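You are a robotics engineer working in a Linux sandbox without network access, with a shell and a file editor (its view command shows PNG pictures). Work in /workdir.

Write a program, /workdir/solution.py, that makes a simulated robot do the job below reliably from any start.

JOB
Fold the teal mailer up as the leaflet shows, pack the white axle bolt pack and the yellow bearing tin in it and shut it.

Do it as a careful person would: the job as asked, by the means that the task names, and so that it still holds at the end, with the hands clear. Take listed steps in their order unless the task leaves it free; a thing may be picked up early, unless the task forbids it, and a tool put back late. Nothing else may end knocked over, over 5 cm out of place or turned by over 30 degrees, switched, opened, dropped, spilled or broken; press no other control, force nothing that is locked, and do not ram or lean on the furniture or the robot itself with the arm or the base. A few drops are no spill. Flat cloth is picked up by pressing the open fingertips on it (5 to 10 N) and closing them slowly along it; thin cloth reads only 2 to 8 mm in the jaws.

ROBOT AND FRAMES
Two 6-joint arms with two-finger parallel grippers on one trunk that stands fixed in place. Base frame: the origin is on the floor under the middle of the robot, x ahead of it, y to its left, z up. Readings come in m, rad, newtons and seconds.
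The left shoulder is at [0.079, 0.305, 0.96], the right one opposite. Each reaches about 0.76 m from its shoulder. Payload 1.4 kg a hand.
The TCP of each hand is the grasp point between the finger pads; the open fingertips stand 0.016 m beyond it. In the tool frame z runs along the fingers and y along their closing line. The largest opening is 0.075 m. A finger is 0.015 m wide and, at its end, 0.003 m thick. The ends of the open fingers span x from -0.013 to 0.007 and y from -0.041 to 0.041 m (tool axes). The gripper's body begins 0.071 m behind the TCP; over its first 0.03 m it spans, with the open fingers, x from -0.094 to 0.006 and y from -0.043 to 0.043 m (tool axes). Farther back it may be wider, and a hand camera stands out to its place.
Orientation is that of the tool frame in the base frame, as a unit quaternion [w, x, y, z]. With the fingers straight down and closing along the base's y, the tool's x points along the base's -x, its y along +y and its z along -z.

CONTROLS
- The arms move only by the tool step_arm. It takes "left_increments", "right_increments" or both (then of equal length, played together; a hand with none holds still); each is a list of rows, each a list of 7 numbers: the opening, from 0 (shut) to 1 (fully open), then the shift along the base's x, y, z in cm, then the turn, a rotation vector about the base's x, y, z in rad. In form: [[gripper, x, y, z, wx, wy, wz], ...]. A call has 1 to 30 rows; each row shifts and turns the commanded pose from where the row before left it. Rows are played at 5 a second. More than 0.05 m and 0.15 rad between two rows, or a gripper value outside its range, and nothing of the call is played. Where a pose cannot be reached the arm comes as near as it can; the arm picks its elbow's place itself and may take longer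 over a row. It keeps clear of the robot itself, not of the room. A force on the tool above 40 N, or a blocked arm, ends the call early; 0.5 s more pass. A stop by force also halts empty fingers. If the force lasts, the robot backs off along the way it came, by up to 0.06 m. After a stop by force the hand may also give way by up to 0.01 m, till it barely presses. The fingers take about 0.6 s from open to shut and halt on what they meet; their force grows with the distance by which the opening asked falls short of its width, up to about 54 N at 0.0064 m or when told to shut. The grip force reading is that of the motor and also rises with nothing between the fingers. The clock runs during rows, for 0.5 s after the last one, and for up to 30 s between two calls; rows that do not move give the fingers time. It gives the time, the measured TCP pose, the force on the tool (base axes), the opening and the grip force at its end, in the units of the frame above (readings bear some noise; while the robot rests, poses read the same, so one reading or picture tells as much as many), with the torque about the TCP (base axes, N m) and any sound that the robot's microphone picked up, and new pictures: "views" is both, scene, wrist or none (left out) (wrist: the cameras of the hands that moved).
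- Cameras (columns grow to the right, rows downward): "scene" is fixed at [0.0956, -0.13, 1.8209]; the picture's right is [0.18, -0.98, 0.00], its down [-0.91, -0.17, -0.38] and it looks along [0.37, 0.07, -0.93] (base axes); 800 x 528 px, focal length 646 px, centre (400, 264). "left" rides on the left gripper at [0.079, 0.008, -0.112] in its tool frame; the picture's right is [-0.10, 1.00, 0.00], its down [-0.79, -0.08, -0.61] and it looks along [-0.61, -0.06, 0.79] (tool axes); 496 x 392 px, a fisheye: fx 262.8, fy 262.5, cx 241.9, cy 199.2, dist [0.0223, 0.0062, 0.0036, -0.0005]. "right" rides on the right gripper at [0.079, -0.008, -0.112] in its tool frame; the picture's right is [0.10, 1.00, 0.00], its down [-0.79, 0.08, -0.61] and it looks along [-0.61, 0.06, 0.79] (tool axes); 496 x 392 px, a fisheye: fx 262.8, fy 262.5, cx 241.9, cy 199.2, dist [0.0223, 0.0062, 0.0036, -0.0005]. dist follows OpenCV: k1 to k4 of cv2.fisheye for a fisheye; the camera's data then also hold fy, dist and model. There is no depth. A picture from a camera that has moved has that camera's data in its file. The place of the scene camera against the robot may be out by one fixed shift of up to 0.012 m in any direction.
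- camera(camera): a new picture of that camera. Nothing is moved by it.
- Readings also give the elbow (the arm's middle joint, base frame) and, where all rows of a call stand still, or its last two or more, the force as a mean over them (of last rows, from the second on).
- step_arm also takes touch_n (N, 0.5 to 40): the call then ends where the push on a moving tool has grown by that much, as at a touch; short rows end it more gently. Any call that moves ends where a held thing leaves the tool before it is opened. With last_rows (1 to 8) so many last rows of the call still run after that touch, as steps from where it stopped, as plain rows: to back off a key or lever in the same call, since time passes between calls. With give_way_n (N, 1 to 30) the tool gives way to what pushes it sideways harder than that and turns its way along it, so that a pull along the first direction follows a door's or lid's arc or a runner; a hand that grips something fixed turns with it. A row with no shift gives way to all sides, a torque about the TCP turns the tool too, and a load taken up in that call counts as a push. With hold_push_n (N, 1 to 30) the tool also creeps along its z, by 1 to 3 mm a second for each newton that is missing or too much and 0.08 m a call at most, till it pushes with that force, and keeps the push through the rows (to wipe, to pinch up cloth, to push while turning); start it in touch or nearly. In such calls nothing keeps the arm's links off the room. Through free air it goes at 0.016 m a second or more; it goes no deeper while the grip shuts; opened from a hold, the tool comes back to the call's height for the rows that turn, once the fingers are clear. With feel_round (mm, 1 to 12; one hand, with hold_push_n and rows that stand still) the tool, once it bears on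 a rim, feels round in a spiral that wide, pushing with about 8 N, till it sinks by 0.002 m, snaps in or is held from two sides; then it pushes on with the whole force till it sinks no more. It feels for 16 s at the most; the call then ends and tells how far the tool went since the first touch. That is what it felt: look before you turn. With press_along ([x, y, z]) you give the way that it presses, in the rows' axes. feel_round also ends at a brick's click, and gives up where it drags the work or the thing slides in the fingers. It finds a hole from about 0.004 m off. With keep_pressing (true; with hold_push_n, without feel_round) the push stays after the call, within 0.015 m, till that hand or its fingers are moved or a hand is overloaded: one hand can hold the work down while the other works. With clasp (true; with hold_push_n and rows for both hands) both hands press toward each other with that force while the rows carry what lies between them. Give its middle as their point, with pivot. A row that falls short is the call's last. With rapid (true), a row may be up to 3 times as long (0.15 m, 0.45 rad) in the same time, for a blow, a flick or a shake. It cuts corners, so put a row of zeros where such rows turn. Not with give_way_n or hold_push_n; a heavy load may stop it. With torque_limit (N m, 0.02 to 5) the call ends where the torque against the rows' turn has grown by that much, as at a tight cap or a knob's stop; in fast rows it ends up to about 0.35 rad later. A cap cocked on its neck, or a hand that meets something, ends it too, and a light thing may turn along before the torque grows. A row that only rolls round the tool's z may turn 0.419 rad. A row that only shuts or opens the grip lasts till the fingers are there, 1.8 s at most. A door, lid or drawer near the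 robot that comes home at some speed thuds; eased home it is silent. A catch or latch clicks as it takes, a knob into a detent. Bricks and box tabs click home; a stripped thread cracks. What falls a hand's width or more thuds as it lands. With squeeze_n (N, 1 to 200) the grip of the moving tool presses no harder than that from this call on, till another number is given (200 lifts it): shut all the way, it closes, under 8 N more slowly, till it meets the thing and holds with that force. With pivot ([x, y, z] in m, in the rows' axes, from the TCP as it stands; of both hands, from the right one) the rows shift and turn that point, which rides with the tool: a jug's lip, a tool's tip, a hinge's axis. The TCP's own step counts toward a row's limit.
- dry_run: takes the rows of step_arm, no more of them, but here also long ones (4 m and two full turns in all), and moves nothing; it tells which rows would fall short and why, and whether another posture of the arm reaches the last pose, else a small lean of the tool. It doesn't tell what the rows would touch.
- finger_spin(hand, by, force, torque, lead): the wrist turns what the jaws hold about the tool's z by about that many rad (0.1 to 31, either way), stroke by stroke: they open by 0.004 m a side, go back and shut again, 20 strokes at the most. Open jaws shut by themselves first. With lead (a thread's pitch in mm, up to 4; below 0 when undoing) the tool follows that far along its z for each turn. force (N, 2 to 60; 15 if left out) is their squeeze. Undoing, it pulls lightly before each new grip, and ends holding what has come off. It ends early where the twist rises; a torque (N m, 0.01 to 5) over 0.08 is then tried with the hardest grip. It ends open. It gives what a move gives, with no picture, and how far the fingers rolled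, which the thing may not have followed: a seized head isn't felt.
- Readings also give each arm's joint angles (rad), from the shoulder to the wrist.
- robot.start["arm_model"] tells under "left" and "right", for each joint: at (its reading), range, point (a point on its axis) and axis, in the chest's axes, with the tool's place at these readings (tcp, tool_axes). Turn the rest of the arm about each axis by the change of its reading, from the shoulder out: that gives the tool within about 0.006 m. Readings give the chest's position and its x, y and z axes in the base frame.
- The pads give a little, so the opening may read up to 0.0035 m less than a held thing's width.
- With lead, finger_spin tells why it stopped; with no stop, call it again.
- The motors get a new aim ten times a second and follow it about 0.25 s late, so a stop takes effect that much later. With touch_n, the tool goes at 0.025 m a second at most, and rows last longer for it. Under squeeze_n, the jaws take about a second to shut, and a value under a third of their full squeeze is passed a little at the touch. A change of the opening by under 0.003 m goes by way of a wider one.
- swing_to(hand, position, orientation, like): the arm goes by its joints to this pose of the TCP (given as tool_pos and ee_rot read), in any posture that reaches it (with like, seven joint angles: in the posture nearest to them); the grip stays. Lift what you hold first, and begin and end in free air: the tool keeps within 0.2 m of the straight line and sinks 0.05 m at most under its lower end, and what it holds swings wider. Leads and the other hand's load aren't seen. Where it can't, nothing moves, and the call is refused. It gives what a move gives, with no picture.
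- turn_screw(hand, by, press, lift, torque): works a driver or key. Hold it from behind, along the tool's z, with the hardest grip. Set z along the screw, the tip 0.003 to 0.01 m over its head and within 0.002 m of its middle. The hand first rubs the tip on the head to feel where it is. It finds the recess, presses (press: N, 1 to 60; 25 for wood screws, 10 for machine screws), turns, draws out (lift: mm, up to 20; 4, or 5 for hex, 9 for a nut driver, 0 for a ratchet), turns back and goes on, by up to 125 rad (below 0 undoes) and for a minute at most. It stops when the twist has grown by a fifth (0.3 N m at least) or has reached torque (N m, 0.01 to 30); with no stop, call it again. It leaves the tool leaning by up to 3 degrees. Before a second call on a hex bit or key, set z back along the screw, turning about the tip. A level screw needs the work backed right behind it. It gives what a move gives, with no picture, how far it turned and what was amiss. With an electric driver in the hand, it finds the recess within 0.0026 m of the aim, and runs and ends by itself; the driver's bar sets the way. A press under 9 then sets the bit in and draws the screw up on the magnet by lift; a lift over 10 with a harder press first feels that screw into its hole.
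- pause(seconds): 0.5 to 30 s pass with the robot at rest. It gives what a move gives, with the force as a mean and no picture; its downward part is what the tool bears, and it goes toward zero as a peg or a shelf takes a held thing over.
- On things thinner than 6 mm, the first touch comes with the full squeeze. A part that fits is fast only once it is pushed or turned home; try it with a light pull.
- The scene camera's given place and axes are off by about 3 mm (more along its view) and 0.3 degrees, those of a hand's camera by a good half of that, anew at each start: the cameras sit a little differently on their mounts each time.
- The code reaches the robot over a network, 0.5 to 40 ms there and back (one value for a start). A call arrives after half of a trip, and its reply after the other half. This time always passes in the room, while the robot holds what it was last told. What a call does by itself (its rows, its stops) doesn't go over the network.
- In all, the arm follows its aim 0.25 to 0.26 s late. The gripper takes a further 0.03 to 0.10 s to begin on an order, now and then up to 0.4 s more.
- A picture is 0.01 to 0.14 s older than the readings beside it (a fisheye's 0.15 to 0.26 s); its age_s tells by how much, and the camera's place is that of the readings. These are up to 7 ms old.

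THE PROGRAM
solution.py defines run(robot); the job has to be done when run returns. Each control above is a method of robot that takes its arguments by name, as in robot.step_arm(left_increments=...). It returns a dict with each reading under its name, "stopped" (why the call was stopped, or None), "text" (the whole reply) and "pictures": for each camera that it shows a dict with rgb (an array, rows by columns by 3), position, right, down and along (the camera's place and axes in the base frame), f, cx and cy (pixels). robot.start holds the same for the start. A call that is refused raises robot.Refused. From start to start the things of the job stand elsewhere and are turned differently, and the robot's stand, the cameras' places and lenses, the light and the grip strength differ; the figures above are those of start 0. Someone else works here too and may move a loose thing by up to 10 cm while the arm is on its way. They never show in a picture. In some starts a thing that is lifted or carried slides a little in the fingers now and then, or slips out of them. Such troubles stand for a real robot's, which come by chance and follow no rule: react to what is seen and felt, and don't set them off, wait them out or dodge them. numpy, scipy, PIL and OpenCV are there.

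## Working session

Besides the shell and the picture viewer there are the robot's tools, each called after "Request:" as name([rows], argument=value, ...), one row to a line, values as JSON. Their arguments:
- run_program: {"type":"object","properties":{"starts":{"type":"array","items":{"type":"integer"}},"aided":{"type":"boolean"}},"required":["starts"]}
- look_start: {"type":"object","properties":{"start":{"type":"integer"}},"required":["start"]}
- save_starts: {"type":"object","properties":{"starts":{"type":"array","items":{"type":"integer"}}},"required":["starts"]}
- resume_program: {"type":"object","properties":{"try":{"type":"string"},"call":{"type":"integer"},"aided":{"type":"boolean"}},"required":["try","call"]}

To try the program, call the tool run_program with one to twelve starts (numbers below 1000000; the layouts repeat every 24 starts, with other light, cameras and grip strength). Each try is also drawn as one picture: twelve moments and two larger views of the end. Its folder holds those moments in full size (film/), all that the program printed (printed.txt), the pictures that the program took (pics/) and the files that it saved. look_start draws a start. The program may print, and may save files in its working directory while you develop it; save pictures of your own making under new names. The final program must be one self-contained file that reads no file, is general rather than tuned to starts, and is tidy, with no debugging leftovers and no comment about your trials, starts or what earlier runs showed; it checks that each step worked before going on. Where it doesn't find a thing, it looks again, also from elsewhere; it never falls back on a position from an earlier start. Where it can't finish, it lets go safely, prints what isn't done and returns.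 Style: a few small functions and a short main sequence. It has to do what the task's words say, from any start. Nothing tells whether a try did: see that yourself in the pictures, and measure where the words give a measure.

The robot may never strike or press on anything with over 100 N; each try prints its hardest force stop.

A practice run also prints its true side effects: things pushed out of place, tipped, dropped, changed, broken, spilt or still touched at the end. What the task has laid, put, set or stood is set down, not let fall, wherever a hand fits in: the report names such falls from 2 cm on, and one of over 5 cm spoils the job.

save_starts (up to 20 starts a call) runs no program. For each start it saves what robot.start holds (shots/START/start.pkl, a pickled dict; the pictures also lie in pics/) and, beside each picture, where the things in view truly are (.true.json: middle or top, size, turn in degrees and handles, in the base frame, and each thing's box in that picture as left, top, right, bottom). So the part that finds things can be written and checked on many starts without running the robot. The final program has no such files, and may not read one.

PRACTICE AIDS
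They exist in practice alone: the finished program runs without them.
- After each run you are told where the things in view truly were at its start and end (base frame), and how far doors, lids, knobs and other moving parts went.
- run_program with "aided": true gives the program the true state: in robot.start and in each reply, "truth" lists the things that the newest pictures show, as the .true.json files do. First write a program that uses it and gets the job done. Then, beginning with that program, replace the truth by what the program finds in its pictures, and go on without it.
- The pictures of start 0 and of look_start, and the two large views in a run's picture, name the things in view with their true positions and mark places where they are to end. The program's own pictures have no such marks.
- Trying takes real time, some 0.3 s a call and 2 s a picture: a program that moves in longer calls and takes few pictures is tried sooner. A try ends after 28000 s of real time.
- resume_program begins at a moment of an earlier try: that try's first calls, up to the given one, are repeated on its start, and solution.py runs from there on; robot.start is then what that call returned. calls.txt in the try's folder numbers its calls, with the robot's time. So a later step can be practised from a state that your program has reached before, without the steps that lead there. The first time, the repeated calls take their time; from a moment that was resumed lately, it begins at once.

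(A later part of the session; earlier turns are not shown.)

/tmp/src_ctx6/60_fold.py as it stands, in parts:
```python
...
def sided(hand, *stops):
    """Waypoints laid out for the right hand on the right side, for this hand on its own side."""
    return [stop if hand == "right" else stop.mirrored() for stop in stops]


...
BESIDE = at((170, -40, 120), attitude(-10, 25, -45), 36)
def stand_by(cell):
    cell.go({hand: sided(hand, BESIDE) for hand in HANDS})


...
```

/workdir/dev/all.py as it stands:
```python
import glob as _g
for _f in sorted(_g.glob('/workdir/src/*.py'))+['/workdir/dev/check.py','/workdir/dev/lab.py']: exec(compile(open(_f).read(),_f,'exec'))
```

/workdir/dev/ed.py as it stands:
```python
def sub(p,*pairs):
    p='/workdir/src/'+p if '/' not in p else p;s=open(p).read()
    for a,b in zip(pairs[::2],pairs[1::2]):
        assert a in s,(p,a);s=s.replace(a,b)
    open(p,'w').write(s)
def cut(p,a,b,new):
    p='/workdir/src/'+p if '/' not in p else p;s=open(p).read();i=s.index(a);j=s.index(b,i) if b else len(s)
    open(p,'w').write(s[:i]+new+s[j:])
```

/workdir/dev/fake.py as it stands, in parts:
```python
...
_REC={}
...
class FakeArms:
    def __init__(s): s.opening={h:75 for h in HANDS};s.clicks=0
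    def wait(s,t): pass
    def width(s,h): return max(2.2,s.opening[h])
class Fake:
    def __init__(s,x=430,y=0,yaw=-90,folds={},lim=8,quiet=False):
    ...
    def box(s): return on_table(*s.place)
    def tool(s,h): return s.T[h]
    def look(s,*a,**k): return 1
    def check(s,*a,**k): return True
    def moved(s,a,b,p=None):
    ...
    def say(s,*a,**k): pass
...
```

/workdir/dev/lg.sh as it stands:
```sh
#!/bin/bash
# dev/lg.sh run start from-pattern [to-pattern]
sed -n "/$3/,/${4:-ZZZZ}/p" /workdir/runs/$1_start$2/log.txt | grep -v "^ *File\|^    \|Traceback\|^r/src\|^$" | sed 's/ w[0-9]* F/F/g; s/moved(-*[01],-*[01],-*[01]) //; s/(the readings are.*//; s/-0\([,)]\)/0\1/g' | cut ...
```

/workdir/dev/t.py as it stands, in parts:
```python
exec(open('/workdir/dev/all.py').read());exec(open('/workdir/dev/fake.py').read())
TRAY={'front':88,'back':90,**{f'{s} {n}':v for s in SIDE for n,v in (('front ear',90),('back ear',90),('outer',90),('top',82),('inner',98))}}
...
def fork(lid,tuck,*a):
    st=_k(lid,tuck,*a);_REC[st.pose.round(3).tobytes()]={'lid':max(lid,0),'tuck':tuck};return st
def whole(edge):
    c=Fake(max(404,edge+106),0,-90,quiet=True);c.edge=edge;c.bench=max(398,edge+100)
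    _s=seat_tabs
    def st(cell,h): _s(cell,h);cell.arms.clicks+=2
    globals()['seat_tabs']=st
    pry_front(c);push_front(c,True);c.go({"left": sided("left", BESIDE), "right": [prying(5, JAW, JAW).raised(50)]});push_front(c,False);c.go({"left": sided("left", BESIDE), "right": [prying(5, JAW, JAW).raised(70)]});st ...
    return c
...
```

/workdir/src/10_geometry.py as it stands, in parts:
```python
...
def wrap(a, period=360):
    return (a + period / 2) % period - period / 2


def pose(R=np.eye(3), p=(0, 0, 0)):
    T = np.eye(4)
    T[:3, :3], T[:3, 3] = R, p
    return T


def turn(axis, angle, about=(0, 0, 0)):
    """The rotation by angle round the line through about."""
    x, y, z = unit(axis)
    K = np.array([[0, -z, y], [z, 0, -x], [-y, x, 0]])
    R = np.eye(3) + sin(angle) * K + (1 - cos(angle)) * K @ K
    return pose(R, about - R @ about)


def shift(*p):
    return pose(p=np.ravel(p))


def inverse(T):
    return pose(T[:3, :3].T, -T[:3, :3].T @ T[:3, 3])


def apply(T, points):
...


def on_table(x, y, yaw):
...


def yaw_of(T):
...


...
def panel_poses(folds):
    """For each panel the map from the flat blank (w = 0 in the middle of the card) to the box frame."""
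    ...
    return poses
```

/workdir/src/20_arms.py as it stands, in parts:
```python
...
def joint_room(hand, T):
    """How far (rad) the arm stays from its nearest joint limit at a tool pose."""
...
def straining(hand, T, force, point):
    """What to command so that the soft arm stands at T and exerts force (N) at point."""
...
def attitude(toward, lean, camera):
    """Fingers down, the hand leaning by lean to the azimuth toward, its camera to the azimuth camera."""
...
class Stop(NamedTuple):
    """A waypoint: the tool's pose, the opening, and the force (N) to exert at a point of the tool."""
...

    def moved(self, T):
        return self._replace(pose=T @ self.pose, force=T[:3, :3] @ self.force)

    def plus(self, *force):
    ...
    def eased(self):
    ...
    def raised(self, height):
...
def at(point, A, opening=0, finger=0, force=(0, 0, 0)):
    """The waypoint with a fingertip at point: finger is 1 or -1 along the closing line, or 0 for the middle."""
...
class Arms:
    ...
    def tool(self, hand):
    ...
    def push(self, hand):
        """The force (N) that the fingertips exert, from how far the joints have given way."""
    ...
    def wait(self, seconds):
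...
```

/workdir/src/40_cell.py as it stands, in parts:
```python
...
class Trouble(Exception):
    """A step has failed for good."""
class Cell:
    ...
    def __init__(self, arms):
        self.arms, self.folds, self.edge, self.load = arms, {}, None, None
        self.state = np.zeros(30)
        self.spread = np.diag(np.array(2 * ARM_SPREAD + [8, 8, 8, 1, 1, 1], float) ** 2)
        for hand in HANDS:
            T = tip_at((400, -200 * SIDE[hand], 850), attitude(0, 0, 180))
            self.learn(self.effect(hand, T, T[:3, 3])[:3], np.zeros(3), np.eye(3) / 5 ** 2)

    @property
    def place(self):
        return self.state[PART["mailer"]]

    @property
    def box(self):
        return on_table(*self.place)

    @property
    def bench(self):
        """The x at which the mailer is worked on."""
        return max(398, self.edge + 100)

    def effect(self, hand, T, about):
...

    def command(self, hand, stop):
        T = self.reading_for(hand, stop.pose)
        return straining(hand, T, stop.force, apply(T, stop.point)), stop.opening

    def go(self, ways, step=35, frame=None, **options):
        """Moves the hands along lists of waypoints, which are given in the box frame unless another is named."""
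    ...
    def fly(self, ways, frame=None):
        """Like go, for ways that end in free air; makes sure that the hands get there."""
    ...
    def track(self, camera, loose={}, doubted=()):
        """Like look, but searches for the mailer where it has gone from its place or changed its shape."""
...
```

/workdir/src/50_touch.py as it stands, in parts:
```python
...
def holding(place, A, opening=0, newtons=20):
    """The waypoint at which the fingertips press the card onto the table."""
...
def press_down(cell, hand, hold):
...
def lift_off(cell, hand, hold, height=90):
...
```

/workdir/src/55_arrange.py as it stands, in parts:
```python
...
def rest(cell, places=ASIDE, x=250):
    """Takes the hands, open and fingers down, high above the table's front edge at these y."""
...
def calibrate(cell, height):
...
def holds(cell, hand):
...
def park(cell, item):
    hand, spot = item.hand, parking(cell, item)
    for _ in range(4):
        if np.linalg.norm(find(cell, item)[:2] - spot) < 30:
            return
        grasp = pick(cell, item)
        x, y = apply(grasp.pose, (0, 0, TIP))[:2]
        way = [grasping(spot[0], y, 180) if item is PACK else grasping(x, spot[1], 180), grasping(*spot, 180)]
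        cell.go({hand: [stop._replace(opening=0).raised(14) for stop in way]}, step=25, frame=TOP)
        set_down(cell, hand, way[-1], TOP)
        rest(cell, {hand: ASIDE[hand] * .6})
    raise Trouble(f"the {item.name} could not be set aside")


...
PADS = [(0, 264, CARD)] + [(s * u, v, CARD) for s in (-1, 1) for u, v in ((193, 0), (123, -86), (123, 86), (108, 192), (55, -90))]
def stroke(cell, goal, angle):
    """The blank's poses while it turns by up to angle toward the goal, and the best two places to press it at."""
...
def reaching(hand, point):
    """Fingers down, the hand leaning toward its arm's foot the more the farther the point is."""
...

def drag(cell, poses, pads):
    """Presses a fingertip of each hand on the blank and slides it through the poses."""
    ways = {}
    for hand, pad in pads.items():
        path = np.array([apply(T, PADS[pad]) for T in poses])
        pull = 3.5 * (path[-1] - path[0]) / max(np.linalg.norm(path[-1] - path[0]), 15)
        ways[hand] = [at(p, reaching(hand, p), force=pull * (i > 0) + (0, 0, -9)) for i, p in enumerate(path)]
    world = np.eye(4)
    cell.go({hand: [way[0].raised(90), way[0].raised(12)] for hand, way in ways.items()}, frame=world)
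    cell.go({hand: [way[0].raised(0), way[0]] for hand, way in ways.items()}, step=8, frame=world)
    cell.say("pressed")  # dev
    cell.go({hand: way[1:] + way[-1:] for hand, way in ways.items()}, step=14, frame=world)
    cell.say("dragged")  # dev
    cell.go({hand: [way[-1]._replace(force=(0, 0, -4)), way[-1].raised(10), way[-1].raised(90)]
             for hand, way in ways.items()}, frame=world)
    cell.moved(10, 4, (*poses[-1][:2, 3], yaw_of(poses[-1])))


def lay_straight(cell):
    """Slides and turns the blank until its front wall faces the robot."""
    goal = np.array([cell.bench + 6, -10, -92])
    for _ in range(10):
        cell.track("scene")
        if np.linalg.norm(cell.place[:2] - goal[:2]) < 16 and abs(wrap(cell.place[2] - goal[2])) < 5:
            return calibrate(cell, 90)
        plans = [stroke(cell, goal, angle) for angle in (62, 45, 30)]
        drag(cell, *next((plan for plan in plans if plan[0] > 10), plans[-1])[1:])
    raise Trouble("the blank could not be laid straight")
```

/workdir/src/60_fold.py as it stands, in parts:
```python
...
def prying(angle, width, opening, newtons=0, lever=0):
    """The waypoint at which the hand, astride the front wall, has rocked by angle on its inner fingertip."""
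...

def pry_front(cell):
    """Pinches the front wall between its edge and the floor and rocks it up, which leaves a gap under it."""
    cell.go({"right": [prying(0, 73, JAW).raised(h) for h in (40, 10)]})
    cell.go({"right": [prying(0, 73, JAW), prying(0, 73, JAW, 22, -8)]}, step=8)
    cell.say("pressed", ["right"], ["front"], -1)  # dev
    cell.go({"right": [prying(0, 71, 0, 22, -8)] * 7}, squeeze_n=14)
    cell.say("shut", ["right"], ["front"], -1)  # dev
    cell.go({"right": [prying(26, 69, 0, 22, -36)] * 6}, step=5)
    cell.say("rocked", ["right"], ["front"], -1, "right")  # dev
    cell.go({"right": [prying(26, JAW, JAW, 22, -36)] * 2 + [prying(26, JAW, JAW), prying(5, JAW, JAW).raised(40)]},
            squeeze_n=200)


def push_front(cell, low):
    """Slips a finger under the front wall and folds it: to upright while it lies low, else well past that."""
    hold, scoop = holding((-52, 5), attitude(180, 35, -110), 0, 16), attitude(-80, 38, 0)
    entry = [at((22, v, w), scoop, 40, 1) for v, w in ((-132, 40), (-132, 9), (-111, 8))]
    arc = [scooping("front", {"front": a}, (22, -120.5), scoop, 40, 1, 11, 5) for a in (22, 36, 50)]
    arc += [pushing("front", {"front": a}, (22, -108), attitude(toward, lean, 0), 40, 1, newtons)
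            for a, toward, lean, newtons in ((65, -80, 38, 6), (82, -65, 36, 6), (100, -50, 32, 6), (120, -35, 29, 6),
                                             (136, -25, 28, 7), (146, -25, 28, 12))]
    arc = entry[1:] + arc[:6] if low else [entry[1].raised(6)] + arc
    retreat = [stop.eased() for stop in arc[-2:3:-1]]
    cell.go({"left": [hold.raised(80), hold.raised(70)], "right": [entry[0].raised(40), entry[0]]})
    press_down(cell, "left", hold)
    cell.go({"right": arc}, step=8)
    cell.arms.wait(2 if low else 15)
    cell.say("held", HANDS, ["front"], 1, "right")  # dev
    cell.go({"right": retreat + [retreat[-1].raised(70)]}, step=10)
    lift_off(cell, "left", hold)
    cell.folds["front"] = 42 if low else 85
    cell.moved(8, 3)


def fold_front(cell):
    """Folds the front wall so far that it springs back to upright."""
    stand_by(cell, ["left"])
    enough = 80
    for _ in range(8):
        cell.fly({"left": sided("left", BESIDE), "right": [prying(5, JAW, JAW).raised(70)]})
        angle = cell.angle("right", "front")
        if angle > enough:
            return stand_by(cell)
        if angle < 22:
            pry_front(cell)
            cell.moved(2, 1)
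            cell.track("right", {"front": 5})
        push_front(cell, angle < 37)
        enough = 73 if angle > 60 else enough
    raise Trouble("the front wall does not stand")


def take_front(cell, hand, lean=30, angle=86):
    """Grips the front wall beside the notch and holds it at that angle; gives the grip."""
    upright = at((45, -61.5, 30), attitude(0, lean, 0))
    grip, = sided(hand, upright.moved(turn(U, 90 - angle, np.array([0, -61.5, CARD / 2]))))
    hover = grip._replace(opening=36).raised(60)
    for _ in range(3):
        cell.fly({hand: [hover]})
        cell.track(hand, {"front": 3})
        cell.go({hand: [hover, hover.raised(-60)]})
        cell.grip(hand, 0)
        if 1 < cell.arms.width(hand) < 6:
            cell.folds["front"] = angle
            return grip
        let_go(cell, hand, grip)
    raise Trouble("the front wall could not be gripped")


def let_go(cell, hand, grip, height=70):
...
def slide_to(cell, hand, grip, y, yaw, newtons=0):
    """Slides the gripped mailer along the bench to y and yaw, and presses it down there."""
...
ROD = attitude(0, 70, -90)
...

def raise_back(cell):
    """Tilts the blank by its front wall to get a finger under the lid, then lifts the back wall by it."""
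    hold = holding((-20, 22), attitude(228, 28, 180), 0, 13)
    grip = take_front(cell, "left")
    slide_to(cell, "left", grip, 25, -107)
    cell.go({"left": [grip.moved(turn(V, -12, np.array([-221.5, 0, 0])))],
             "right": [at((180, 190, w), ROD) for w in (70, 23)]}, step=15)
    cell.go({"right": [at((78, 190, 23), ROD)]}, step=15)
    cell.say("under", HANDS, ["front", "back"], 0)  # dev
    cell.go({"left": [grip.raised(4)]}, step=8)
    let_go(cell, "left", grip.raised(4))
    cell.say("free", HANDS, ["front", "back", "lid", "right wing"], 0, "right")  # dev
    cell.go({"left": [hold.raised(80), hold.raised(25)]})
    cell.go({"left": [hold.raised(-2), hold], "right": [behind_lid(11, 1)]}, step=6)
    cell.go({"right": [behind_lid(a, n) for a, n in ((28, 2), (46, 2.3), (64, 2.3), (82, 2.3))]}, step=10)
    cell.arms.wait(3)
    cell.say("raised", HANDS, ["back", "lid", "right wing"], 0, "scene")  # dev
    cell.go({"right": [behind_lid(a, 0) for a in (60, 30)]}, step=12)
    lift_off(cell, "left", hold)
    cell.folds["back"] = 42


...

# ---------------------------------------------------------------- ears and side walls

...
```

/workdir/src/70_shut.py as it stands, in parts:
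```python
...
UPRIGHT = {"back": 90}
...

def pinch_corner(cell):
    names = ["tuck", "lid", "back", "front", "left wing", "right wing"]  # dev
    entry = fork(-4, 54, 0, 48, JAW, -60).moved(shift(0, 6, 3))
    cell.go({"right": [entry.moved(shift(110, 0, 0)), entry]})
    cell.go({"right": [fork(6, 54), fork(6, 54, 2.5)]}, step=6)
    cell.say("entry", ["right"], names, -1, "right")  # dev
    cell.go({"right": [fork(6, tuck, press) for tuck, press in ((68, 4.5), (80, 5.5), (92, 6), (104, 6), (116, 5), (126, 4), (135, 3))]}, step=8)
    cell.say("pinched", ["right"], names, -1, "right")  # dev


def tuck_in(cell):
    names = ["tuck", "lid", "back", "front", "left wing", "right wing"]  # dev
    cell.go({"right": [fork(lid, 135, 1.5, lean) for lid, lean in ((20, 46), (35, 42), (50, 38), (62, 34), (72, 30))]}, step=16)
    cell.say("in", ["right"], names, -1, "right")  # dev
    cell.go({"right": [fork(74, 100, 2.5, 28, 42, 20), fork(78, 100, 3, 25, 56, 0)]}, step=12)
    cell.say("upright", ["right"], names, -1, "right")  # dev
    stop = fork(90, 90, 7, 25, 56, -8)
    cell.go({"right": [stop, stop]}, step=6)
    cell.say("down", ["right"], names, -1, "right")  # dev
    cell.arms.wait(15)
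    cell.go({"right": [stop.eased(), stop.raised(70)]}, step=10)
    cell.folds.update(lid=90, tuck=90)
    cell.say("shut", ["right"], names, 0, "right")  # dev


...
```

View /workdir/start0/pics/000_scene.png

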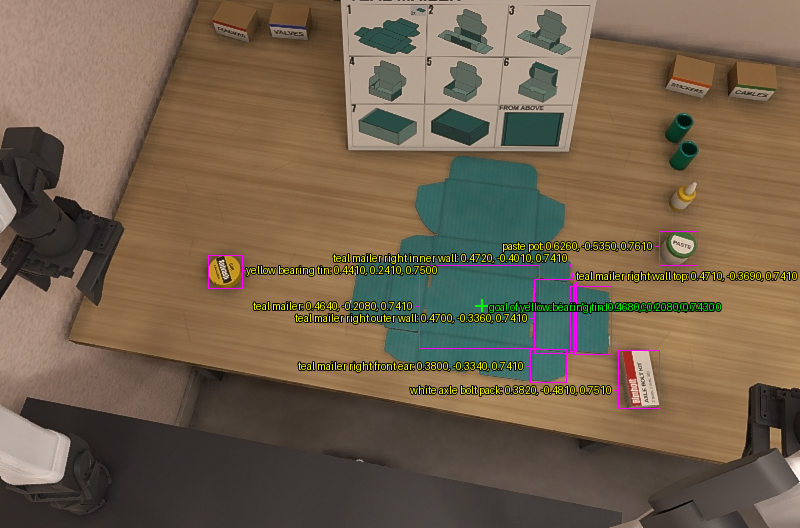

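```bash
cd /workdir; for s in 4 13 8 15; do echo "#### $s"; W=130 dev/lg.sh 050 $s "== fold_front" "== fold_back" | head -24; done; grep -h "shut:\|rocked:\|pressed: r" runs/050_start14/log.txt | cut -c1-100 | head -18
```

```text
#### 4
== fold_front from call 70 place [409.  -9. -87.]
  look75 r 0.90 box(-3,-1,0) front:2(0)
#77 t100 pressed: r[38,-51,5]F[-3,2,-27]
#78 t102 shut: r[39,-52,5]F[1,0,-26]
#80 t105 rocked: r[38,-51,6]F[-1,3,-24] box(-2,-2,0) front=31
  look83 r 0.81 moved(0,-2,0) box(-2,0,0) front:5(10)
#89 t123 held: l[-52,7,2]F[2,-1,-19] r[23,-53,48]F[-1,6,0] box(0,4,2) front=92
  look94 r 0.87 moved(3,5,2) box(-2,-1,0) front:49(49)
#101 t163 held: l[-53,6,2]F[3,1,-20] r[16,-22,33]F[0,8,-10] box(-2,-1,0) front=144
  look106 r 0.77 moved(-4,7,0) box(1,-8,0) front:86(86)
== fold_back from call 108 place [419.  -7. -85.]
#### 13
== fold_front from call 80 place [445.   5. -93.]
  look85 r 0.88 box(0,-2,0) front:2(0)
#87 t114 pressed: r[40,-51,4]F[-1,3,-24]
#88 t116 shut: r[40,-52,4]F[-1,3,-24]
#90 t119 rocked: r[39,-60,6]F[-1,2,-22] box(-1,0,0) front=27
  look93 r 0.79 box(0,0,0) front:2(8)
#99 t137 held: l[-53,10,5]F[2,2,-17] r[29,-58,44]F[-3,7,0] box(4,10,5) front=71
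  look104 r 0.41 FAIL box(4,10,5) front:59(37)
  look106 r 0.89 box(0,-2,0) front:37(37)
#113 t180 held: l[-54,8,5]F[2,1,-18] r[19,-18,34]F[0,6,-8] box(2,4,3) front=141
  look118 r 0.89 moved(4,6,3) box(-2,-3,0) front:86(84)
== fold_back from call 120 place [465.  -3. -85.]
#### 8
== fold_front from call 91 place [396.  -4. -96.]
  look96 r 0.91 box(-1,3,0) front:2(0)
#98 t138 pressed: r[40,-54,-1]F[1,1,-23]
#99 t145 shut: r[40,-57,-1]F[1,1,-24]
#101 t150 rocked: r[38,-65,0]F[-3,-1,-19] box(0,-2,0) front=8
  look104 r 0.86 moved(-1,-3,0) box(0,2,0) front:6(8)
  | 105 right hand out of reach, approached as far as the arm can: row 6 (row 6: the arm would meet the robot's body; short by 0.0
  | 109 right hand out of reach, approached as far as the arm can: row 8 (row 8: the arm would meet the robot's body; short by 0.0
#112 t165 held: l[-52,5,3]F[1,1,-19] r[20,-133,24]F[-1,0,0] box(0,2,0) front=8
  look117 r 0.91 moved(2,0,0) box(-2,2,0) front:9(8)
#119 t180 pressed: r[42,-55,-2]F[1,-1,-24]
#120 t187 shut: r[42,-55,-2]F[0,1,-24]
  | 121 stopped in row 16 (right hand): the force on the tool passed its limit at 40 N 
#122 t190 rocked: r[44,-59,5]F[2,-2,0] box(-1,3,0) front=14
  look125 r 0.76 moved(-2,0,0) box(0,4,0) front:10(14)
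  | 126 right hand out of reach, approached as far as the arm can: row 7 (row 7: the arm would meet the robot's body; short by 0.0
  | 130 right hand out of reach, approached as far as the arm can: row 4 (row 4: the arm would meet the robot's body; short by 0.0
#133 t205 held: l[-53,4,2]F[1,0,-18] r[20,-131,22]F[-1,-1,-1] box(0,4,0) front=14
  look138 r 0.81 moved(3,0,0) box(-2,3,0) front:23(14)
  | 139 right hand out of reach, approached as far as the arm can: row 5 (row 5: the arm would meet the robot's body; short by 0.0
  | 143 right hand out of reach, approached as far as the arm can: row 9 (row 9: the arm would meet the robot's body; short by 0.0
#146 t229 held: l[-54,6,2]F[1,1,-18] r[20,-131,22]F[0,0,0] box(-2,3,0) front=14
  look151 r 0.78 box(-2,3,0) front:25(14)
  | 152 right hand out of reach, approached as far as the arm can: row 5 (row 5: the arm would meet the robot's body; short by 0.0
#### 15
== fold_front from call 121 place [431. -18. -87.]
  look126 r 0.90 box(0,0,0) front:2(0)
#128 t181 pressed: r[42,-50,4]F[-1,5,-25]
#129 t183 shut: r[42,-50,4]F[-1,6,-25]
#131 t187 rocked: r[41,-61,5]F[4,-1,-23] box(-1,2,0) front=9
  look134 r 0.79 moved(-1,2,0) box(1,3,0) front:3(9)
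#140 t205 held: l[-52,9,3]F[1,1,-16] r[30,-56,42]F[-1,5,2] box(4,17,7) front=69
  look145 r 0.30 FAIL box(4,17,7) front:68(36)
  look147 r 0.88 box(-1,0,0) front:37(36)
#153 t232 held: l[-55,5,2]F[2,1,-18] r[20,-50,49]F[-1,6,0] box(1,4,2) front=97
  look158 r 0.85 moved(2,4,2) box(-1,0,0) front:54(53)
#165 t274 held: l[-55,5,2]F[3,1,-19] r[18,-14,37]F[0,5,-9] box(-1,0,0) front=147
  look170 r 0.69 moved(-4,7,0) box(4,-7,0) front:87(88)
== fold_back from call 172 place [460. -17. -78.]
#105 t149 pressed: r[39,-52,3] w74 F[-1,4,-24]
#106 t150 shut: r[41,-54,7] w69 F[1,0,-1]
#108 t155 rocked: r[35,-72,5] w0 F[-2,-1,-19] box(-1,-5,-1) front=0
#124 t187 pressed: r[40,-53,3] w74 F[-2,5,-26]
#125 t188 shut: r[40,-53,3] w74 F[-1,5,-27]
#127 t192 rocked: r[36,-61,5] w19 F[0,-3,-20] box(-0,-4,-0) front=0
#145 t225 pressed: r[38,-52,3] w75 F[0,2,-26]
#146 t226 shut: r[41,-51,7] w72 F[1,0,1]
#148 t230 rocked: r[34,-69,5] w0 F[1,-5,-19] box(1,-4,-0) front=1
#164 t262 pressed: r[37,-53,3] w75 F[0,3,-25]
#165 t263 shut: r[39,-52,6] w71 F[0,0,-1]
#167 t267 rocked: r[34,-68,5] w0 F[1,-7,-19] box(1,-6,-0) front=1
#187 t299 pressed: r[42,-52,3] w74 F[1,3,-24]
#188 t301 shut: r[41,-52,3] w69 F[1,4,-26]
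#190 t305 rocked: r[41,-62,5] w55 F[-2,2,-24] box(1,4,1) front=29
#207 t333 pressed: r[41,-51,2] w75 F[0,4,-25]
#208 t335 shut: r[41,-52,3] w68 F[0,3,-24]
#210 t338 rocked: r[41,-60,5] w54 F[1,0,-22] box(1,4,0) front=37
```

```bash
cd /workdir; ls runs | tail -30 | tr '\n' ' '; echo; for d in runs/04[6-9]* runs/050_start{4,8,13,15}; do [ -f $d/log.txt ] && grep -q "rocked" $d/log.txt && { echo $d; grep -h " shut: r\[[34]\|rocked:\|pressed: r" $d/log.txt | cut -c1-100 | head -6; }; done; grep -n "" runs/050_start14/calls.txt | sed -n 104,108p | cut -c1-400
```

```text
036_start4 037_start4 038_start4 039_start4 040_start4 041_start4 042_start4 043_start4 044_start4 045_start4 046_start0 046_start13 046_start3 047_start0 047_start3 048_start0 048_start13 048_start17 048_start4 049_start13 049_start14 049_start17 049_start19 049_start4 050_start13 050_start14 050_start15 050_start19 050_start4 050_start8 
runs/048_start0
#82 t106 pressed: r[35,-54,3] w74 F[-1,2,-24]
#83 t112 shut: r[37,-56,3] w68 F[1,1,-24]
#85 t116 rocked: r[37,-59,4] w46 F[1,-2,-21] box(1,-2,-0) front=9
#90 t123 pressed: r[37,-53,2] w75 F[0,2,-25]
#91 t130 shut: r[37,-57,2] w66 F[1,1,-25]
#93 t134 rocked: r[37,-62,4] w55 F[2,-1,-22] box(3,2,-0) front=32
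runs/048_start13
#79 t104 pressed: r[41,-51,4] w75 F[-3,4,-24]
#80 t106 shut: r[41,-53,4] w70 F[0,1,-25]
#83 t114 rocked: r[35,-81,11] w0 F[1,-1,0] box(-0,-7,-1) front=0
#88 t120 pressed: r[45,-58,8] w75 F[2,-1,-1]
#89 t122 shut: r[43,-62,4] w70 F[1,7,-29]
#92 t128 rocked: r[27,-75,8] w0 F[1,-2,-2] box(1,0,0) front=0
runs/048_start17
#84 t110 pressed: r[41,-53,4] w75 F[0,2,-26]
#85 t112 shut: r[42,-55,3] w68 F[0,1,-26]
#87 t116 rocked: r[42,-53,5] w66 F[0,2,-23] box(-1,-1,0) front=30
runs/048_start4
#69 t88 pressed: r[38,-52,5] w75 F[-2,4,-26]
#70 t90 shut: r[39,-53,5] w70 F[1,0,-26]
#72 t94 rocked: r[39,-52,6] w67 F[-1,3,-22] box(-2,-2,-0) front=31
#77 t101 pressed: r[38,-52,5] w75 F[-2,2,-26]
#78 t102 shut: r[44,-54,7] w68 F[1,0,1]
#80 t107 rocked: r[38,-61,6] w55 F[-1,2,-23] box(-2,2,-0) front=35
runs/049_start13
#91 t120 pressed: r[41,-51,4] w75 F[-1,3,-24]
#92 t122 shut: r[41,-52,4] w69 F[0,2,-24]
#94 t126 rocked: r[40,-51,5] w66 F[1,3,-22] box(-0,-2,-0) front=31
runs/049_start14
#97 t140 pressed: r[39,-51,4] w75 F[-1,4,-27]
#98 t142 shut: r[39,-52,4] w72 F[0,3,-27]
#100 t147 rocked: r[36,-59,6] w28 F[4,-6,-22] box(-1,-5,-1) front=4
runs/049_start17
#84 t110 pressed: r[40,-54,4] w75 F[-2,2,-27]
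#85 t112 shut: r[41,-57,4] w67 F[0,0,-26]
#87 t116 rocked: r[41,-55,5] w64 F[0,2,-22] box(-1,-1,-0) front=30
runs/049_start19
#129 t177 pressed: r[41,-52,4] w75 F[0,-1,-26]
#130 t184 shut: r[41,-57,4] w66 F[2,2,-25]
#132 t189 rocked: r[38,-66,6] w11 F[3,-6,-21] box(-1,-6,-0) front=8
runs/049_start4
#75 t97 pressed: r[40,-51,5] w75 F[-1,2,-26]
#76 t99 shut: r[40,-52,5] w70 F[-1,1,-27]
#78 t102 rocked: r[39,-51,7] w68 F[0,4,-24] box(-2,-2,-1) front=31
runs/050_start4
#77 t100 pressed: r[38,-51,5] w75 F[-3,2,-27]
#78 t102 shut: r[39,-52,5] w71 F[1,0,-26]
#80 t105 rocked: r[38,-51,6] w68 F[-1,3,-24] box(-2,-2,0) front=31
#363 t678 shut: r[33,-51,134] w56 F[-2,1,3] box(-2,-79,-24) tuck=46 lid=53 back=91 front=88 lw=89 rw
runs/050_start8
#98 t138 pressed: r[40,-54,-1] w75 F[1,1,-23]
#99 t145 shut: r[40,-57,-1] w67 F[1,1,-24]
#101 t150 rocked: r[38,-65,0] w28 F[-3,-1,-19] box(-0,-2,0) front=8
#119 t180 pressed: r[42,-55,-2] w74 F[1,-1,-24]
#120 t187 shut: r[42,-55,-2] w70 F[0,1,-24]
#122 t190 rocked: r[44,-59,5] w61 F[2,-2,0] box(-1,3,0) front=14
runs/050_start13
#87 t114 pressed: r[40,-51,4] w75 F[-1,3,-24]
#88 t116 shut: r[40,-52,4] w68 F[-1,3,-24]
#90 t119 rocked: r[39,-60,6] w55 F[-1,2,-22] box(-1,0,-0) front=27
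#376 t696 shut: r[35,-48,134] w56 F[-1,-1,1] box(-2,9,1) tuck=87 lid=92 back=90 front=85 lw=90 rw=92
runs/050_start15
#128 t181 pressed: r[42,-50,4] w75 F[-1,5,-25]
#129 t183 shut: r[42,-50,4] w71 F[-1,6,-25]
#131 t187 rocked: r[41,-61,5] w55 F[4,-1,-23] box(-1,2,0) front=9
104:104 146.6 s step_arm
105:105 149.2 s step_arm
106:106 150.1 s step_arm
107:107 154.9 s step_arm
108:108 154.9 s camera
```

```bash
cd /workdir; W=140 dev/lg.sh 050 19 "== lay_straight" | head -34; W=150 dev/lg.sh 050 15 "== fold_back" | head -14
```

```text
== lay_straight from call 50 place [442. -73.  32.]
  look51 s 0.97 box(0,1,-1) 
#53 t74 pressed: l[1,264,3]F[0,2,-9] r[54,-90,7]F[-3,1,-12]
#54 t78 dragged: l[140,197,3]F[5,-6,-13] r[-90,-66,5]F[-5,3,-10]
  look57 s 0.06 FAIL box(30,4,24) 
  look59 s 0.94 box(-1,1,0) 
#61 t88 pressed: l[0,265,3]F[-2,0,-12] r[193,1,7]F[4,3,-12]
#62 t92 dragged: l[154,188,5]F[5,-3,-13] r[56,-117,5]F[-6,-1,-11]
  look65 s 0.14 FAIL box(39,2,17) 
  look67 s 0.95 box(-1,1,0) 
#69 t101 pressed: l[-124,89,3]F[0,0,-11] r[192,0,5]F[2,2,-11]
#70 t105 dragged: l[-76,201,3]F[5,6,-14] r[155,-27,5]F[-3,-2,-11]
  look73 s 0.05 FAIL box(21,-28,17) 
  look75 s 0.96 box(-1,0,-1) 
#77 t112 pressed: l[-124,87,3]F[1,0,-12] r[193,0,5]F[1,3,-11]
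#78 t115 dragged: l[-120,118,3]F[3,8,-14] r[182,-8,5]F[-4,-5,-10]
  look81 s 0.12 FAIL box(13,-17,12) 
  look83 s 0.96 box(-1,0,0) 
#85 t123 pressed: l[-194,0,3]F[-1,0,-11] r[191,1,5]F[0,-1,-10]
#86 t125 dragged: l[-201,36,3]F[0,7,-10] r[182,-6,5]F[-4,-6,-12]
  look89 s 0.96 moved(7,-8,7) box(-1,0,0) 
#91 t131 pressed: l[-194,1,3]F[1,-1,-10] r[192,1,5]F[0,-2,-11]
#92 t133 dragged: l[-197,12,3]F[0,7,-11] r[188,-4,5]F[-2,-2,-12]
  look95 s 0.96 moved(5,-6,6) box(-1,0,0) 
#97 t138 pressed: l[-194,1,3]F[-1,-2,-11] r[193,-1,5]F[0,0,-11]
#98 t140 dragged: l[-195,5,3]F[-1,8,-13] r[190,-4,5]F[-2,-4,-12]
  look101 s 0.96 moved(5,-6,6) box(-1,-1,0) 
#103 t146 pressed: l[-194,0,3]F[0,-1,-10] r[193,-1,5]F[1,1,-12]
#104 t148 dragged: l[-194,4,3]F[-2,7,-11] r[189,-4,5]F[-2,-5,-14]
  look107 s 0.96 moved(5,-6,6) box(-1,0,0) 
#109 t154 pressed: l[-195,1,3]F[0,0,-11] r[192,0,4]F[0,0,-11]
#110 t156 dragged: l[-196,3,3]F[-2,7,-10] r[189,-3,5]F[-2,-4,-13]
  look113 s 0.96 moved(5,-5,5) box(-1,0,0) 
#115 t162 pressed: l[-194,0,3]F[-1,0,-12] r[194,-1,4]F[0,0,-11]
== fold_back from call 172 place [460. -17. -78.]
  look175 l 0.92 moved(1,-2,0) box(2,-6,0) front:86(88)
  look181 l 0.90 moved(3,1,0) box(4,-1,0) front:86(85)
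#183 t303 under: l[-58,-66,61]F[0,0,1] r[81,190,25]F[-3,4,-1]
#186 t306 free: l[-48,-68,101]F[0,0,1] r[81,190,25]F[-1,2,0] box(-5,-2,3,t11,z14) front=87 back=1 lid=0 rw=2
#191 t321 raised: l[-22,23,3]F[2,4,-17] r[82,78,127]F[1,-2,0] box(-7,1,4) back=85 lid=7 rw=15
  look195 l 0.63 moved(-5,5,4) box(-3,-3,0) back:42(41) front:88(87) lid:1(1)
#201 t355 held: l[-199,-9,4]F[0,3,-16] r[89,-27,11]F[-1,-2,-1] box(-21,-69,-19) back=68 lid=0 rw=13 lw~1 rbe=5 front~87
  look206 r 0.10 FAIL box(-21,-69,-19) front:88(87) back:88(42?) rfe:0(-13?) rbe:-16(1)
  look208 r 0.59 moved(2,-3,1) box(-1,0,0) front:88(87) back:89(42?) rfe:-1(-13?) rbe:-17(1)
  look209 s 0.87 box(0,0,0) back:41(42?) lid:1(1?)
LIMIT left [473. 240. 852.] -0.03
LIMIT left [473. 240. 772.] -0.03
LIMIT left [473. 240. 760.] -0.03
```

```bash
cd /workdir; cat > /tmp/r.py <<'E'
exec(open('/workdir/dev/all.py').read())
for yaw in (-86,-92,-98):
  print('yaw',yaw)
  for y in (-40,-20,0,20):
    row=[]
    for x in (400,415,430,445,460):
        B=on_table(x,y,yaw);r=[]
        for st in (prying(0,73,JAW,19,-8),prying(26,69,0,20,-36),prying(5,JAW,JAW).raised(70)):
            q=st.moved(B);r.append(joint_room('right',straining('right',q.pose,q.force,apply(q.pose,q.point))))
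        row.append('%5.2f/%5.2f'%(r[1],r[2]))
    print(y,*row)
E
python3 /tmp/r.py
```

```text
yaw -86
-40  0.51/ 0.67  0.46/ 0.65  0.41/ 0.62  0.35/ 0.60  0.28/ 0.57
-20  0.48/ 0.64  0.42/ 0.62  0.37/ 0.59  0.30/ 0.56  0.22/ 0.53
0  0.43/ 0.61  0.38/ 0.59  0.31/ 0.56  0.24/ 0.53  0.14/ 0.50
20  0.38/ 0.57  0.32/ 0.55  0.24/ 0.52  0.15/ 0.49 -0.04/ 0.45
yaw -92
-40  0.54/ 0.66  0.49/ 0.64  0.44/ 0.61  0.38/ 0.59  0.31/ 0.56
-20  0.50/ 0.63  0.45/ 0.61  0.39/ 0.58  0.33/ 0.55  0.25/ 0.52
0  0.46/ 0.60  0.40/ 0.57  0.34/ 0.55  0.27/ 0.52  0.17/ 0.48
20  0.41/ 0.56  0.35/ 0.54  0.27/ 0.51  0.18/ 0.47  0.01/ 0.44
yaw -98
-40  0.57/ 0.65  0.52/ 0.63  0.46/ 0.60  0.40/ 0.57  0.34/ 0.54
-20  0.53/ 0.62  0.48/ 0.60  0.42/ 0.57  0.36/ 0.54  0.28/ 0.51
0  0.49/ 0.59  0.43/ 0.56  0.37/ 0.53  0.30/ 0.50  0.20/ 0.47
20  0.44/ 0.55  0.38/ 0.52  0.31/ 0.49  0.22/ 0.46  0.06/ 0.42
```

```bash
cd /workdir; for s in 4 13 14; do echo "### $s"; sed -n '/== shut/,$p' runs/050_start$s/log.txt | grep -v "^ *File\|^    \|Traceback\|^r/src\|^$" | cut -c1-150 | head -9; grep -n "click" runs/050_start$s/log.txt | cut -c1-140; done; grep -n "seat\|rolled" runs/050_start14/log.txt | cut -c1-130
```

```text
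### 4
== shut from call 348 place [ 396.   39. -116.]
  look349 r 0.92 moved(0,1,-0) box(0,-4,-0) back:90(90?) lid:2(2) tuck:54(52)
#352 t648 entry: r[32,60,145] w64 F[1,-1,-2] box(0,-4,-0) tuck=53 lid=8 back=90 front=88 lw=89 rw=92
#354 t651 pinched: r[39,55,134] w30 F[-2,-1,0] box(2,-15,-5) tuck=51 lid=14 back=91 front=88 lw=89 rw=92
#356 t655 in: r[23,-21,106] w29 F[-4,0,-6] box(-7,-54,-19) tuck=50 lid=72 back=91 front=88 lw=89 rw=92
#358 t658 upright: r[28,-17,83] w56 F[-4,1,-2] box(-2,-76,-24) tuck=48 lid=74 back=91 front=88 lw=89 rw=92
#360 t659 down: r[29,-19,64] w56 F[-2,-1,-7] box(-2,-77,-24) tuck=48 lid=85 back=91 front=88 lw=89 rw=92
#363 t678 shut: r[33,-51,134] w56 F[-2,1,3] box(-2,-79,-24) tuck=46 lid=53 back=91 front=88 lw=89 rw=92
#366 t680 end: box(-2,-79,-24) rfe~90 li~88 front=88 lt=92 lfe~90 lo=90 ro=90 rt=92 ri=88 lbe~90 rbe~90 back=91 lw=89 lid=53 tuck=46 rw=92
60:  | 182 heard: click, click
79:  | 231 heard: click, click
### 13
== shut from call 361 place [ 426.   38. -116.]
  look362 r 0.92 moved(0,0,-0) box(3,-4,-1) back:90(90?) lid:2(1) tuck:54(51)
#365 t666 entry: r[37,60,143] w64 F[1,-3,-2] box(3,-4,-1) tuck=57 lid=9 back=90 front=88 lw=90 rw=92
#367 t669 pinched: r[36,41,157] w30 F[-5,5,-6] box(3,-4,-1) tuck=114 lid=17 back=90 front=88 lw=90 rw=92
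#369 t673 in: r[28,-24,92] w30 F[-1,0,-2] box(-3,9,0) tuck=107 lid=78 back=90 front=88 lw=90 rw=92
#371 t676 upright: r[35,-16,81] w57 F[-2,0,-1] box(-2,9,1) tuck=94 lid=82 back=90 front=84 lw=90 rw=92
#373 t678 down: r[36,-16,65] w56 F[-2,1,-8] box(-2,9,1) tuck=87 lid=92 back=90 front=84 lw=90 rw=92
#376 t696 shut: r[35,-48,134] w56 F[-1,-1,1] box(-2,9,1) tuck=87 lid=92 back=90 front=85 lw=90 rw=92
#379 t699 end: box(-2,9,1) rfe=90 ri=89 rt=90 ro=90 front=85 rbe~90 back=90 lfe=90 rw=92 lo=90 li=90 lid=92 lt=89 lbe~90 lw=90 tuck=87
67:  | 194 heard: click, click
86:  | 243 heard: click, click
89:  | 246 heard: click, click
### 14
== shut from call 476 place [ 394.   39. -116.]
  look477 r 0.91 moved(-0,2,-0) box(2,-1,-0) back:90(89?) lid:2(3) tuck:54(51)
#480 t883 entry: r[34,64,144] w64 F[3,-5,-1] box(2,-1,-0) tuck=53 lid=10 back=89 front=89 lw=91 rw=92
#482 t886 pinched: r[42,57,132] w30 F[2,-3,0] box(4,-16,-5) tuck=51 lid=11 back=91 front=89 lw=91 rw=92
#484 t890 in: r[27,-18,98] w30 F[-3,0,-4] box(-1,-30,-8) tuck=50 lid=85 back=91 front=88 lw=91 rw=92
#486 t893 upright: r[32,-15,80] w56 F[-3,1,-1] box(5,-51,-14) tuck=44 lid=82 back=91 front=89 lw=91 rw=92
#488 t895 down: r[33,-15,69] w56 F[-3,1,-10] box(5,-51,-14) tuck=44 lid=86 back=91 front=89 lw=91 rw=92
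#491 t914 shut: r[33,-48,134] w56 F[4,-2,2] box(4,-51,-14) tuck=44 lid=54 back=91 front=89 lw=91 rw=92
#494 t916 end: box(4,-51,-14) lid=54 back=91 tuck=44 rw=92 ri=88 rt=92 lw=91 ro=90 rbe~90 lbe~90 rfe~90 lo=90 lt=87 front=89 li=93 lfe~90
113:  | 312 heard: click, click
133:  | 362 heard: click, click
111:#310 t578 rolled: r[69,-20,28] w24 F[-2,4,-2] box(-14,-0,2) ro=89 rt=86 ri=79 rfe=90 rbe=89 back=86 front=88
112:#311 t579 seat -8: r[80,-21,29] w11 F[-5,3,-6]
114:#313 t581 seat -16: r[79,-23,27] w15 F[-10,5,-10] box(-13,1,2) ro=90 rt=86 ri=95
115:#314 t584 seat 4: r[84,-20,29] w9 F[5,0,-5]
116:#316 t586 seat -20: r[82,-22,23] w19 F[-12,3,-13] box(-8,3,2) ro=90 rt=94 ri=86
131:#360 t682 rolled: l[-71,-23,22] w26 F[2,0,-2] box(5,6,-1) lo=90 lt=92 li=68 lfe=90 lbe=90 back=89 front=86
132:#361 t684 seat -8: l[-85,-23,23] w11 F[6,2,-5]
134:#363 t686 seat -16: l[-85,-24,20] w16 F[12,4,-9] box(5,6,-1) lo=90 lt=82 li=99
135:#364 t688 seat 4: l[-87,-23,22] w9 F[-5,-1,-4]
137:#367 t692 seat -20: l[-85,-25,17] w17 F[12,2,-12] box(5,7,-1) lo=90 lt=88 li=92
```

```bash
cd /workdir; cat > /tmp/e.py <<'E'
exec(open('dev/ed.py').read())
cut('55_arrange.py','def drag(',None,'''def drag(cell, poses, pads):
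    """Presses a fingertip of each hand on the blank and slides it through the poses."""
    ways, world = {}, np.eye(4)
    for hand, pad in pads.items():
        path = np.array([apply(T, PADS[pad]) for T in poses])
        pull = 4.5 * (path[-1] - path[0]) / max(np.linalg.norm(path[-1] - path[0]), 6)
        ways[hand] = [at(p, reaching(hand, p), force=pull * (i > 0) + (0, 0, -10)) for i, p in enumerate(path)]
    cell.go({hand: [way[0].raised(90), way[0].raised(12)] for hand, way in ways.items()}, frame=world)
    cell.go({hand: [way[0].raised(0), way[0]] for hand, way in ways.items()}, step=8, frame=world)
    cell.say("pressed")  # dev
    cell.go({hand: way[1:] + way[-1:] for hand, way in ways.items()}, step=14, frame=world)
    leads = {hand: np.zeros(3) for hand in ways}
    for _ in range(3):
        lags = {hand: (way[-1].tip - cell.tip(hand, world)) * (1, 1, 0) for hand, way in ways.items()}
        if max(map(np.linalg.norm, lags.values())) > 5:
            leads = {hand: leads[hand] + lags[hand] for hand in ways}
            cell.go({hand: [way[-1].moved(shift(leads[hand]))] * 2 for hand, way in ways.items()}, step=10, frame=world)
    cell.say(f"dragged {[l.round() for l in leads.values()]}")  # dev
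    cell.go({hand: [way[-1]._replace(force=(0, 0, -4)), way[-1].raised(10), way[-1].raised(90)]
             for hand, way in ways.items()}, frame=world)
    cell.moved(10, 4, (*poses[-1][:2, 3], yaw_of(poses[-1])))


def start_place(cell):
    """Where the hands can get at the blank's front wall."""
    return np.array([max(426, cell.edge + 108), -15, -92])


def misplacement(cell):
    """How far the blank is from there, as a share of what is allowed."""
    return max(abs(wrap(cell.place - start_place(cell), np.array([9999, 9999, 360]))) / (18, 32, 7))


def lay_straight(cell):
    """Slides and turns the blank until its front wall faces the robot."""
    for attempt in range(10):
        cell.track("scene")
        if misplacement(cell) < (.7 if attempt < 6 else 1):
            return calibrate(cell, 90)
        plans = [stroke(cell, start_place(cell), angle) for angle in (62, 45, 30)]
        drag(cell, *next((plan for plan in plans if plan[0] > 10), plans[-1])[1:])
    raise Trouble("the blank could not be laid straight")
''')
sub('20_arms.py','''    def moved(self, T):
        return self._replace(pose=T @ self.pose, force=T''','''    @property
    def tip(self):
        return apply(self.pose, (0, 0, TIP))

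    def moved(self, T):
        return self._replace(pose=T @ self.pose, force=T''')
sub('40_cell.py','''    def command(self, hand, stop):''','''    def tip(self, hand, frame=None):
        """The point between the fingertips, in the box frame unless another is named."""
        return Stop(inverse(self.box if frame is None else frame) @ self.tool(hand)).tip

    def command(self, hand, stop):''')
sub('55_arrange.py','x, y = apply(grasp.pose, (0, 0, TIP))[:2]','x, y, _ = grasp.tip')
cut('60_fold.py','def pry_front(','def push_front(','''def pry_front(cell):
    """Pinches the front wall between its edge and the floor and rocks it up, which leaves a gap under it."""
    cell.go({"right": [prying(0, 73, JAW).raised(h) for h in (40, 10)]})
    pressed = cell.go({"right": [prying(0, 73, JAW), prying(0, 73, JAW, 18, -8)]}, step=8)
    cell.say("pressed", ["right"], ["front"], -1)  # dev
    pinch = [prying(0, 70, 0, 18, lever) for lever in np.linspace(-8, -28, 12)]
    rocked = pressed and cell.go({"right": pinch}, squeeze_n=13)
    cell.say("shut", ["right"], ["front"], -1)  # dev
    rocked = rocked and cell.go({"right": [prying(26, 69, 0, 20, -36)] * 6}, step=5)
    cell.say("rocked", ["right"], ["front"], -1, "right")  # dev
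    free = prying(26 * rocked, JAW, JAW, 18 * rocked, -36)
    cell.go({"right": [free, free, free.eased(), prying(5, JAW, JAW).raised(40)]}, squeeze_n=200)
    cell.moved(3, 1)
    return rocked


''')
cut('60_fold.py','def fold_front(','def take_front(','''def fold_front(cell):
    """Folds the front wall so far that it springs back to upright."""
    enough = 80
    for _ in range(10):
        cell.fly({"left": sided("left", BESIDE), "right": [prying(5, JAW, JAW).raised(70)]})
        angle = cell.angle("right", "front")
        if angle > enough:
            return stand_by(cell)
        if angle < 28 and misplacement(cell) > 1:
            rest(cell)
            lay_straight(cell)
        elif angle >= 28 or pry_front(cell):
            cell.track("right", {"front": 5})
            push_front(cell, angle < 37)
        enough = 73 if angle > 60 else enough
    raise Trouble("the front wall does not stand")


''')
cut('60_fold.py','def raise_back(','# ---------------------------------------------------------------- ears','''def reach_under_lid(cell):
    """Lays the mailer askew and, while the lid lies flat, tilts it by its front wall to get a finger under that."""
    grip = take_front(cell, "left")
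    slide_to(cell, "left", grip, 25, -107)
    if cell.folds.get("back", 0) < 25:
        cell.go({"left": [grip.moved(turn(V, -12, np.array([-221.5, 0, 0])))],
                 "right": [at((180, 190, w), ROD) for w in (70, 23)]}, step=15)
        cell.go({"right": [at((78, 190, 23), ROD)]}, step=15)
        cell.say("under", HANDS, ["front", "back"], 0)  # dev
        cell.go({"left": [grip.raised(4)]}, step=8)
    else:
        cell.go({"right": [behind_lid(11, 0).moved(shift(100, 0, h)) for h in (50, 0)] + [behind_lid(11, 0)]})
    let_go(cell, "left", grip.raised(4))
    cell.say("free", HANDS, ["front", "back", "lid", "right wing"], 0, "right")  # dev


def raise_back(cell):
    """Lifts the back wall by the lid as far as the hand on the floor allows."""
    hold = holding((-20, 2), attitude(215, 30, 180), 0, 15)
    cell.go({"left": [hold.raised(80), hold.raised(25)]})
    cell.go({"left": [hold.raised(-2), hold], "right": [behind_lid(11, 1)]}, step=6)
    cell.go({"right": [behind_lid(a, 2.3) for a in (28, 46, 64, 82, 96, 108)]}, step=10)
    cell.arms.wait(8)
    cell.say("raised", HANDS, ["back", "lid", "right wing"], 0, "scene")  # dev
    cell.go({"right": [behind_lid(a, 0) for a in (85, 60, 35)]}, step=12)
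    lift_off(cell, "left", hold)
    cell.folds["back"] = 58
    cell.moved(6, 3)


def push_back(cell):
    """Folds the back wall by the lid well past upright, from where it springs back."""
    hold = holding((-188, -5), attitude(190, 38, 190), 75, 16)
    arc = [behind_lid(a, n, r, attitude(0, lean, -90), 76).plus(0, 0, -down) for a, n, down, r, lean in (
        (35, 0, 0, 110, 70), (55, 0, 0, 100, 70), (74, 1, .5, 95, 68), (92, 2, 1.5, 90, 65), (112, 3, 2, 85, 60),
        (130, 3.6, 1, 80, 55), (146, 8, 0, 76, 52))]
    cell.go({"left": [hold.raised(90)]})
    press_down(cell, "left", hold)
    cell.go({"right": arc}, step=10)
    cell.arms.wait(15)
    cell.say("held", HANDS, ["back", "lid", "right wing", "left wing", "right back ear", "front"], 0, "scene")  # dev
    away = behind_lid(72, 0, 95)
    cell.go({"right": [stop.eased() for stop in arc[:2:-1]] + [away, away.moved(shift(110, 0, 20))]}, step=15)
    lift_off(cell, "left", hold)
    cell.folds.update({"back": 88, "left back ear": -16, "right back ear": -16})


def fold_back(cell):
    for _ in range(4):
        reach_under_lid(cell)
        if cell.folds.get("back", 0) < 50:
            raise_back(cell)
            cell.track("left", {"front": 3, "back": 6, "lid": 4}, ["back"])
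        if cell.folds["back"] > 30:
            push_back(cell)
        else:
            cell.go({"right": [behind_lid(30, 0).moved(shift(100, 0, 20))]})
        stand_by(cell)
        cell.moved(6, 3)
        cell.track("scene", {"lid": 2}, ["back"])
        cell.track("right", {"front": 3, "back": 4, "right front ear": 6, "right back ear": 6})
        if cell.folds["back"] > 80:
            return
    raise Trouble("the back wall does not stand")


''')
cut('70_shut.py','def pinch_corner(','def tuck_in(','''def on_tuck(lid, tuck, back=0, down=0, opening=JAW, tilt=-50):
    """The waypoint at which only the front fingertip bears on the tuck flap."""
    tip = apply(panel_poses({**UPRIGHT, "lid": lid, "tuck": tuck})["tuck"], (35, 277, -CARD / 2))
    stop = at(tip, turn(U, tilt) @ attitude(0, 48, 0), opening, 1, (0, back, -down))
    return stop._replace(pose=stop.pose @ shift(-6, 0, 0), point=(6, opening / 2, TIP))


def pinch_corner(cell):
    """Presses the tuck flap down past square, then pinches it against the lid; tells whether the pinch holds."""
    names = ["tuck", "lid", "back", "front", "left wing", "right wing"]  # dev
    entry = on_tuck(-3, 42)
    cell.go({"right": [entry.moved(shift(110, 0, 10)), entry]})
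    cell.say("entry", ["right"], names, 1, "right")  # dev
    stages = ((3, 54, -.3, .5), (8, 62, 0, 2), (10, 70, .6, 3.5), (10, 80, 1.4, 5), (10, 90, 2.2, 6.5), (10, 102, 2.2, 6.5))
    cell.go({"right": [on_tuck(*stage) for stage in stages[:3]]}, step=6)
    cell.say("half", ["right"], names, 1, "right")  # dev
    cell.go({"right": [on_tuck(*stage) for stage in stages[3:]]}, step=6)
    cell.say("pressed", ["right"], names, 1, "right")  # dev
    cell.go({"right": [on_tuck(10, 102, 2, 6.5, opening, tilt) for opening, tilt in ((66, -44), (57, -38), (48, -32))]}, step=8)
    cell.say("forked", ["right"], names, 1, "right")  # dev
    cell.go({"right": [fork(10, tuck, press) for tuck, press in ((106, 5), (116, 4.5), (126, 4), (135, 3))]}, step=8)
    cell.say("pinched", ["right"], names, -1, "right")  # dev
    cell.say(f"push {(inverse(cell.box)[:3, :3] @ cell.arms.push('right')).round(1)} {(cell.tip('right') - fork(10, 135).tip).round()}", [])  # dev


''')
E
python3 /tmp/e.py; python3 - <<'E'
s=open('/workdir/dev/fake.py').read()
s=s.replace("    def tool(s,h): return s.T[h]\n","    def tool(s,h): return s.T[h]\n    def tip(s,h,f=None): return Stop(inverse(s.box if f is None else f)@s.T[h]).tip\n").replace("    def wait(s,t): pass\n","    def wait(s,t): pass\n    def push(s,h): return np.zeros(3)\n")
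open('/workdir/dev/fake.py','w').write(s)
s=open('/workdir/dev/t.py').read()
s=s.replace("def whole(edge):","""_o=on_tuck
def on_tuck(lid,tuck,*a):
    st=_o(lid,tuck,*a);_REC[st.pose.round(3).tobytes()]={'lid':max(lid,0),'tuck':max(tuck,52)};return st
_b=behind_lid
def behind_lid(a,*k):
    st=_b(a,*k);_REC[st.pose.round(3).tobytes()]={'back':a-6,'lid':8*(a>80)};return st
def whole(edge):""").replace("Fake(max(404,edge+106),0,-90,quiet=True)","Fake(max(426,edge+108),-15,-92,quiet=True)")
open('/workdir/dev/t.py','w').write(s)
E
python3 dev/t.py 220 | grep -i "back\|reach_under\|pinch\|tuck_in\|pry\|push_front" | grep -v "^fold_ear\|^nudge\|^roll\|^seat" | cut -c1-220
```

```text
push_front:40 (60) [l front 8 @9f-2]
reach_under_lid:112 (78) [r table 7 @1body]
reach_under_lid:114 (79) [r table 7 @0body]
raise_back:127 (88) [l front 0 @0body]
raise_back:128 (94) [l front 1 @0body] [l lid 2 @5body] [r right wing -1 @1f-2]
raise_back:131 (97) [l front 1 @0body] [r right wing -1 @2f-1]
raise_back:132 (99) [l front 0 @0body]
push_back:145 (110) [r back 6 @6f-1] [r right wing -1 @2f+2]
push_back:149 (116) [r back 6 @0f-1]
```

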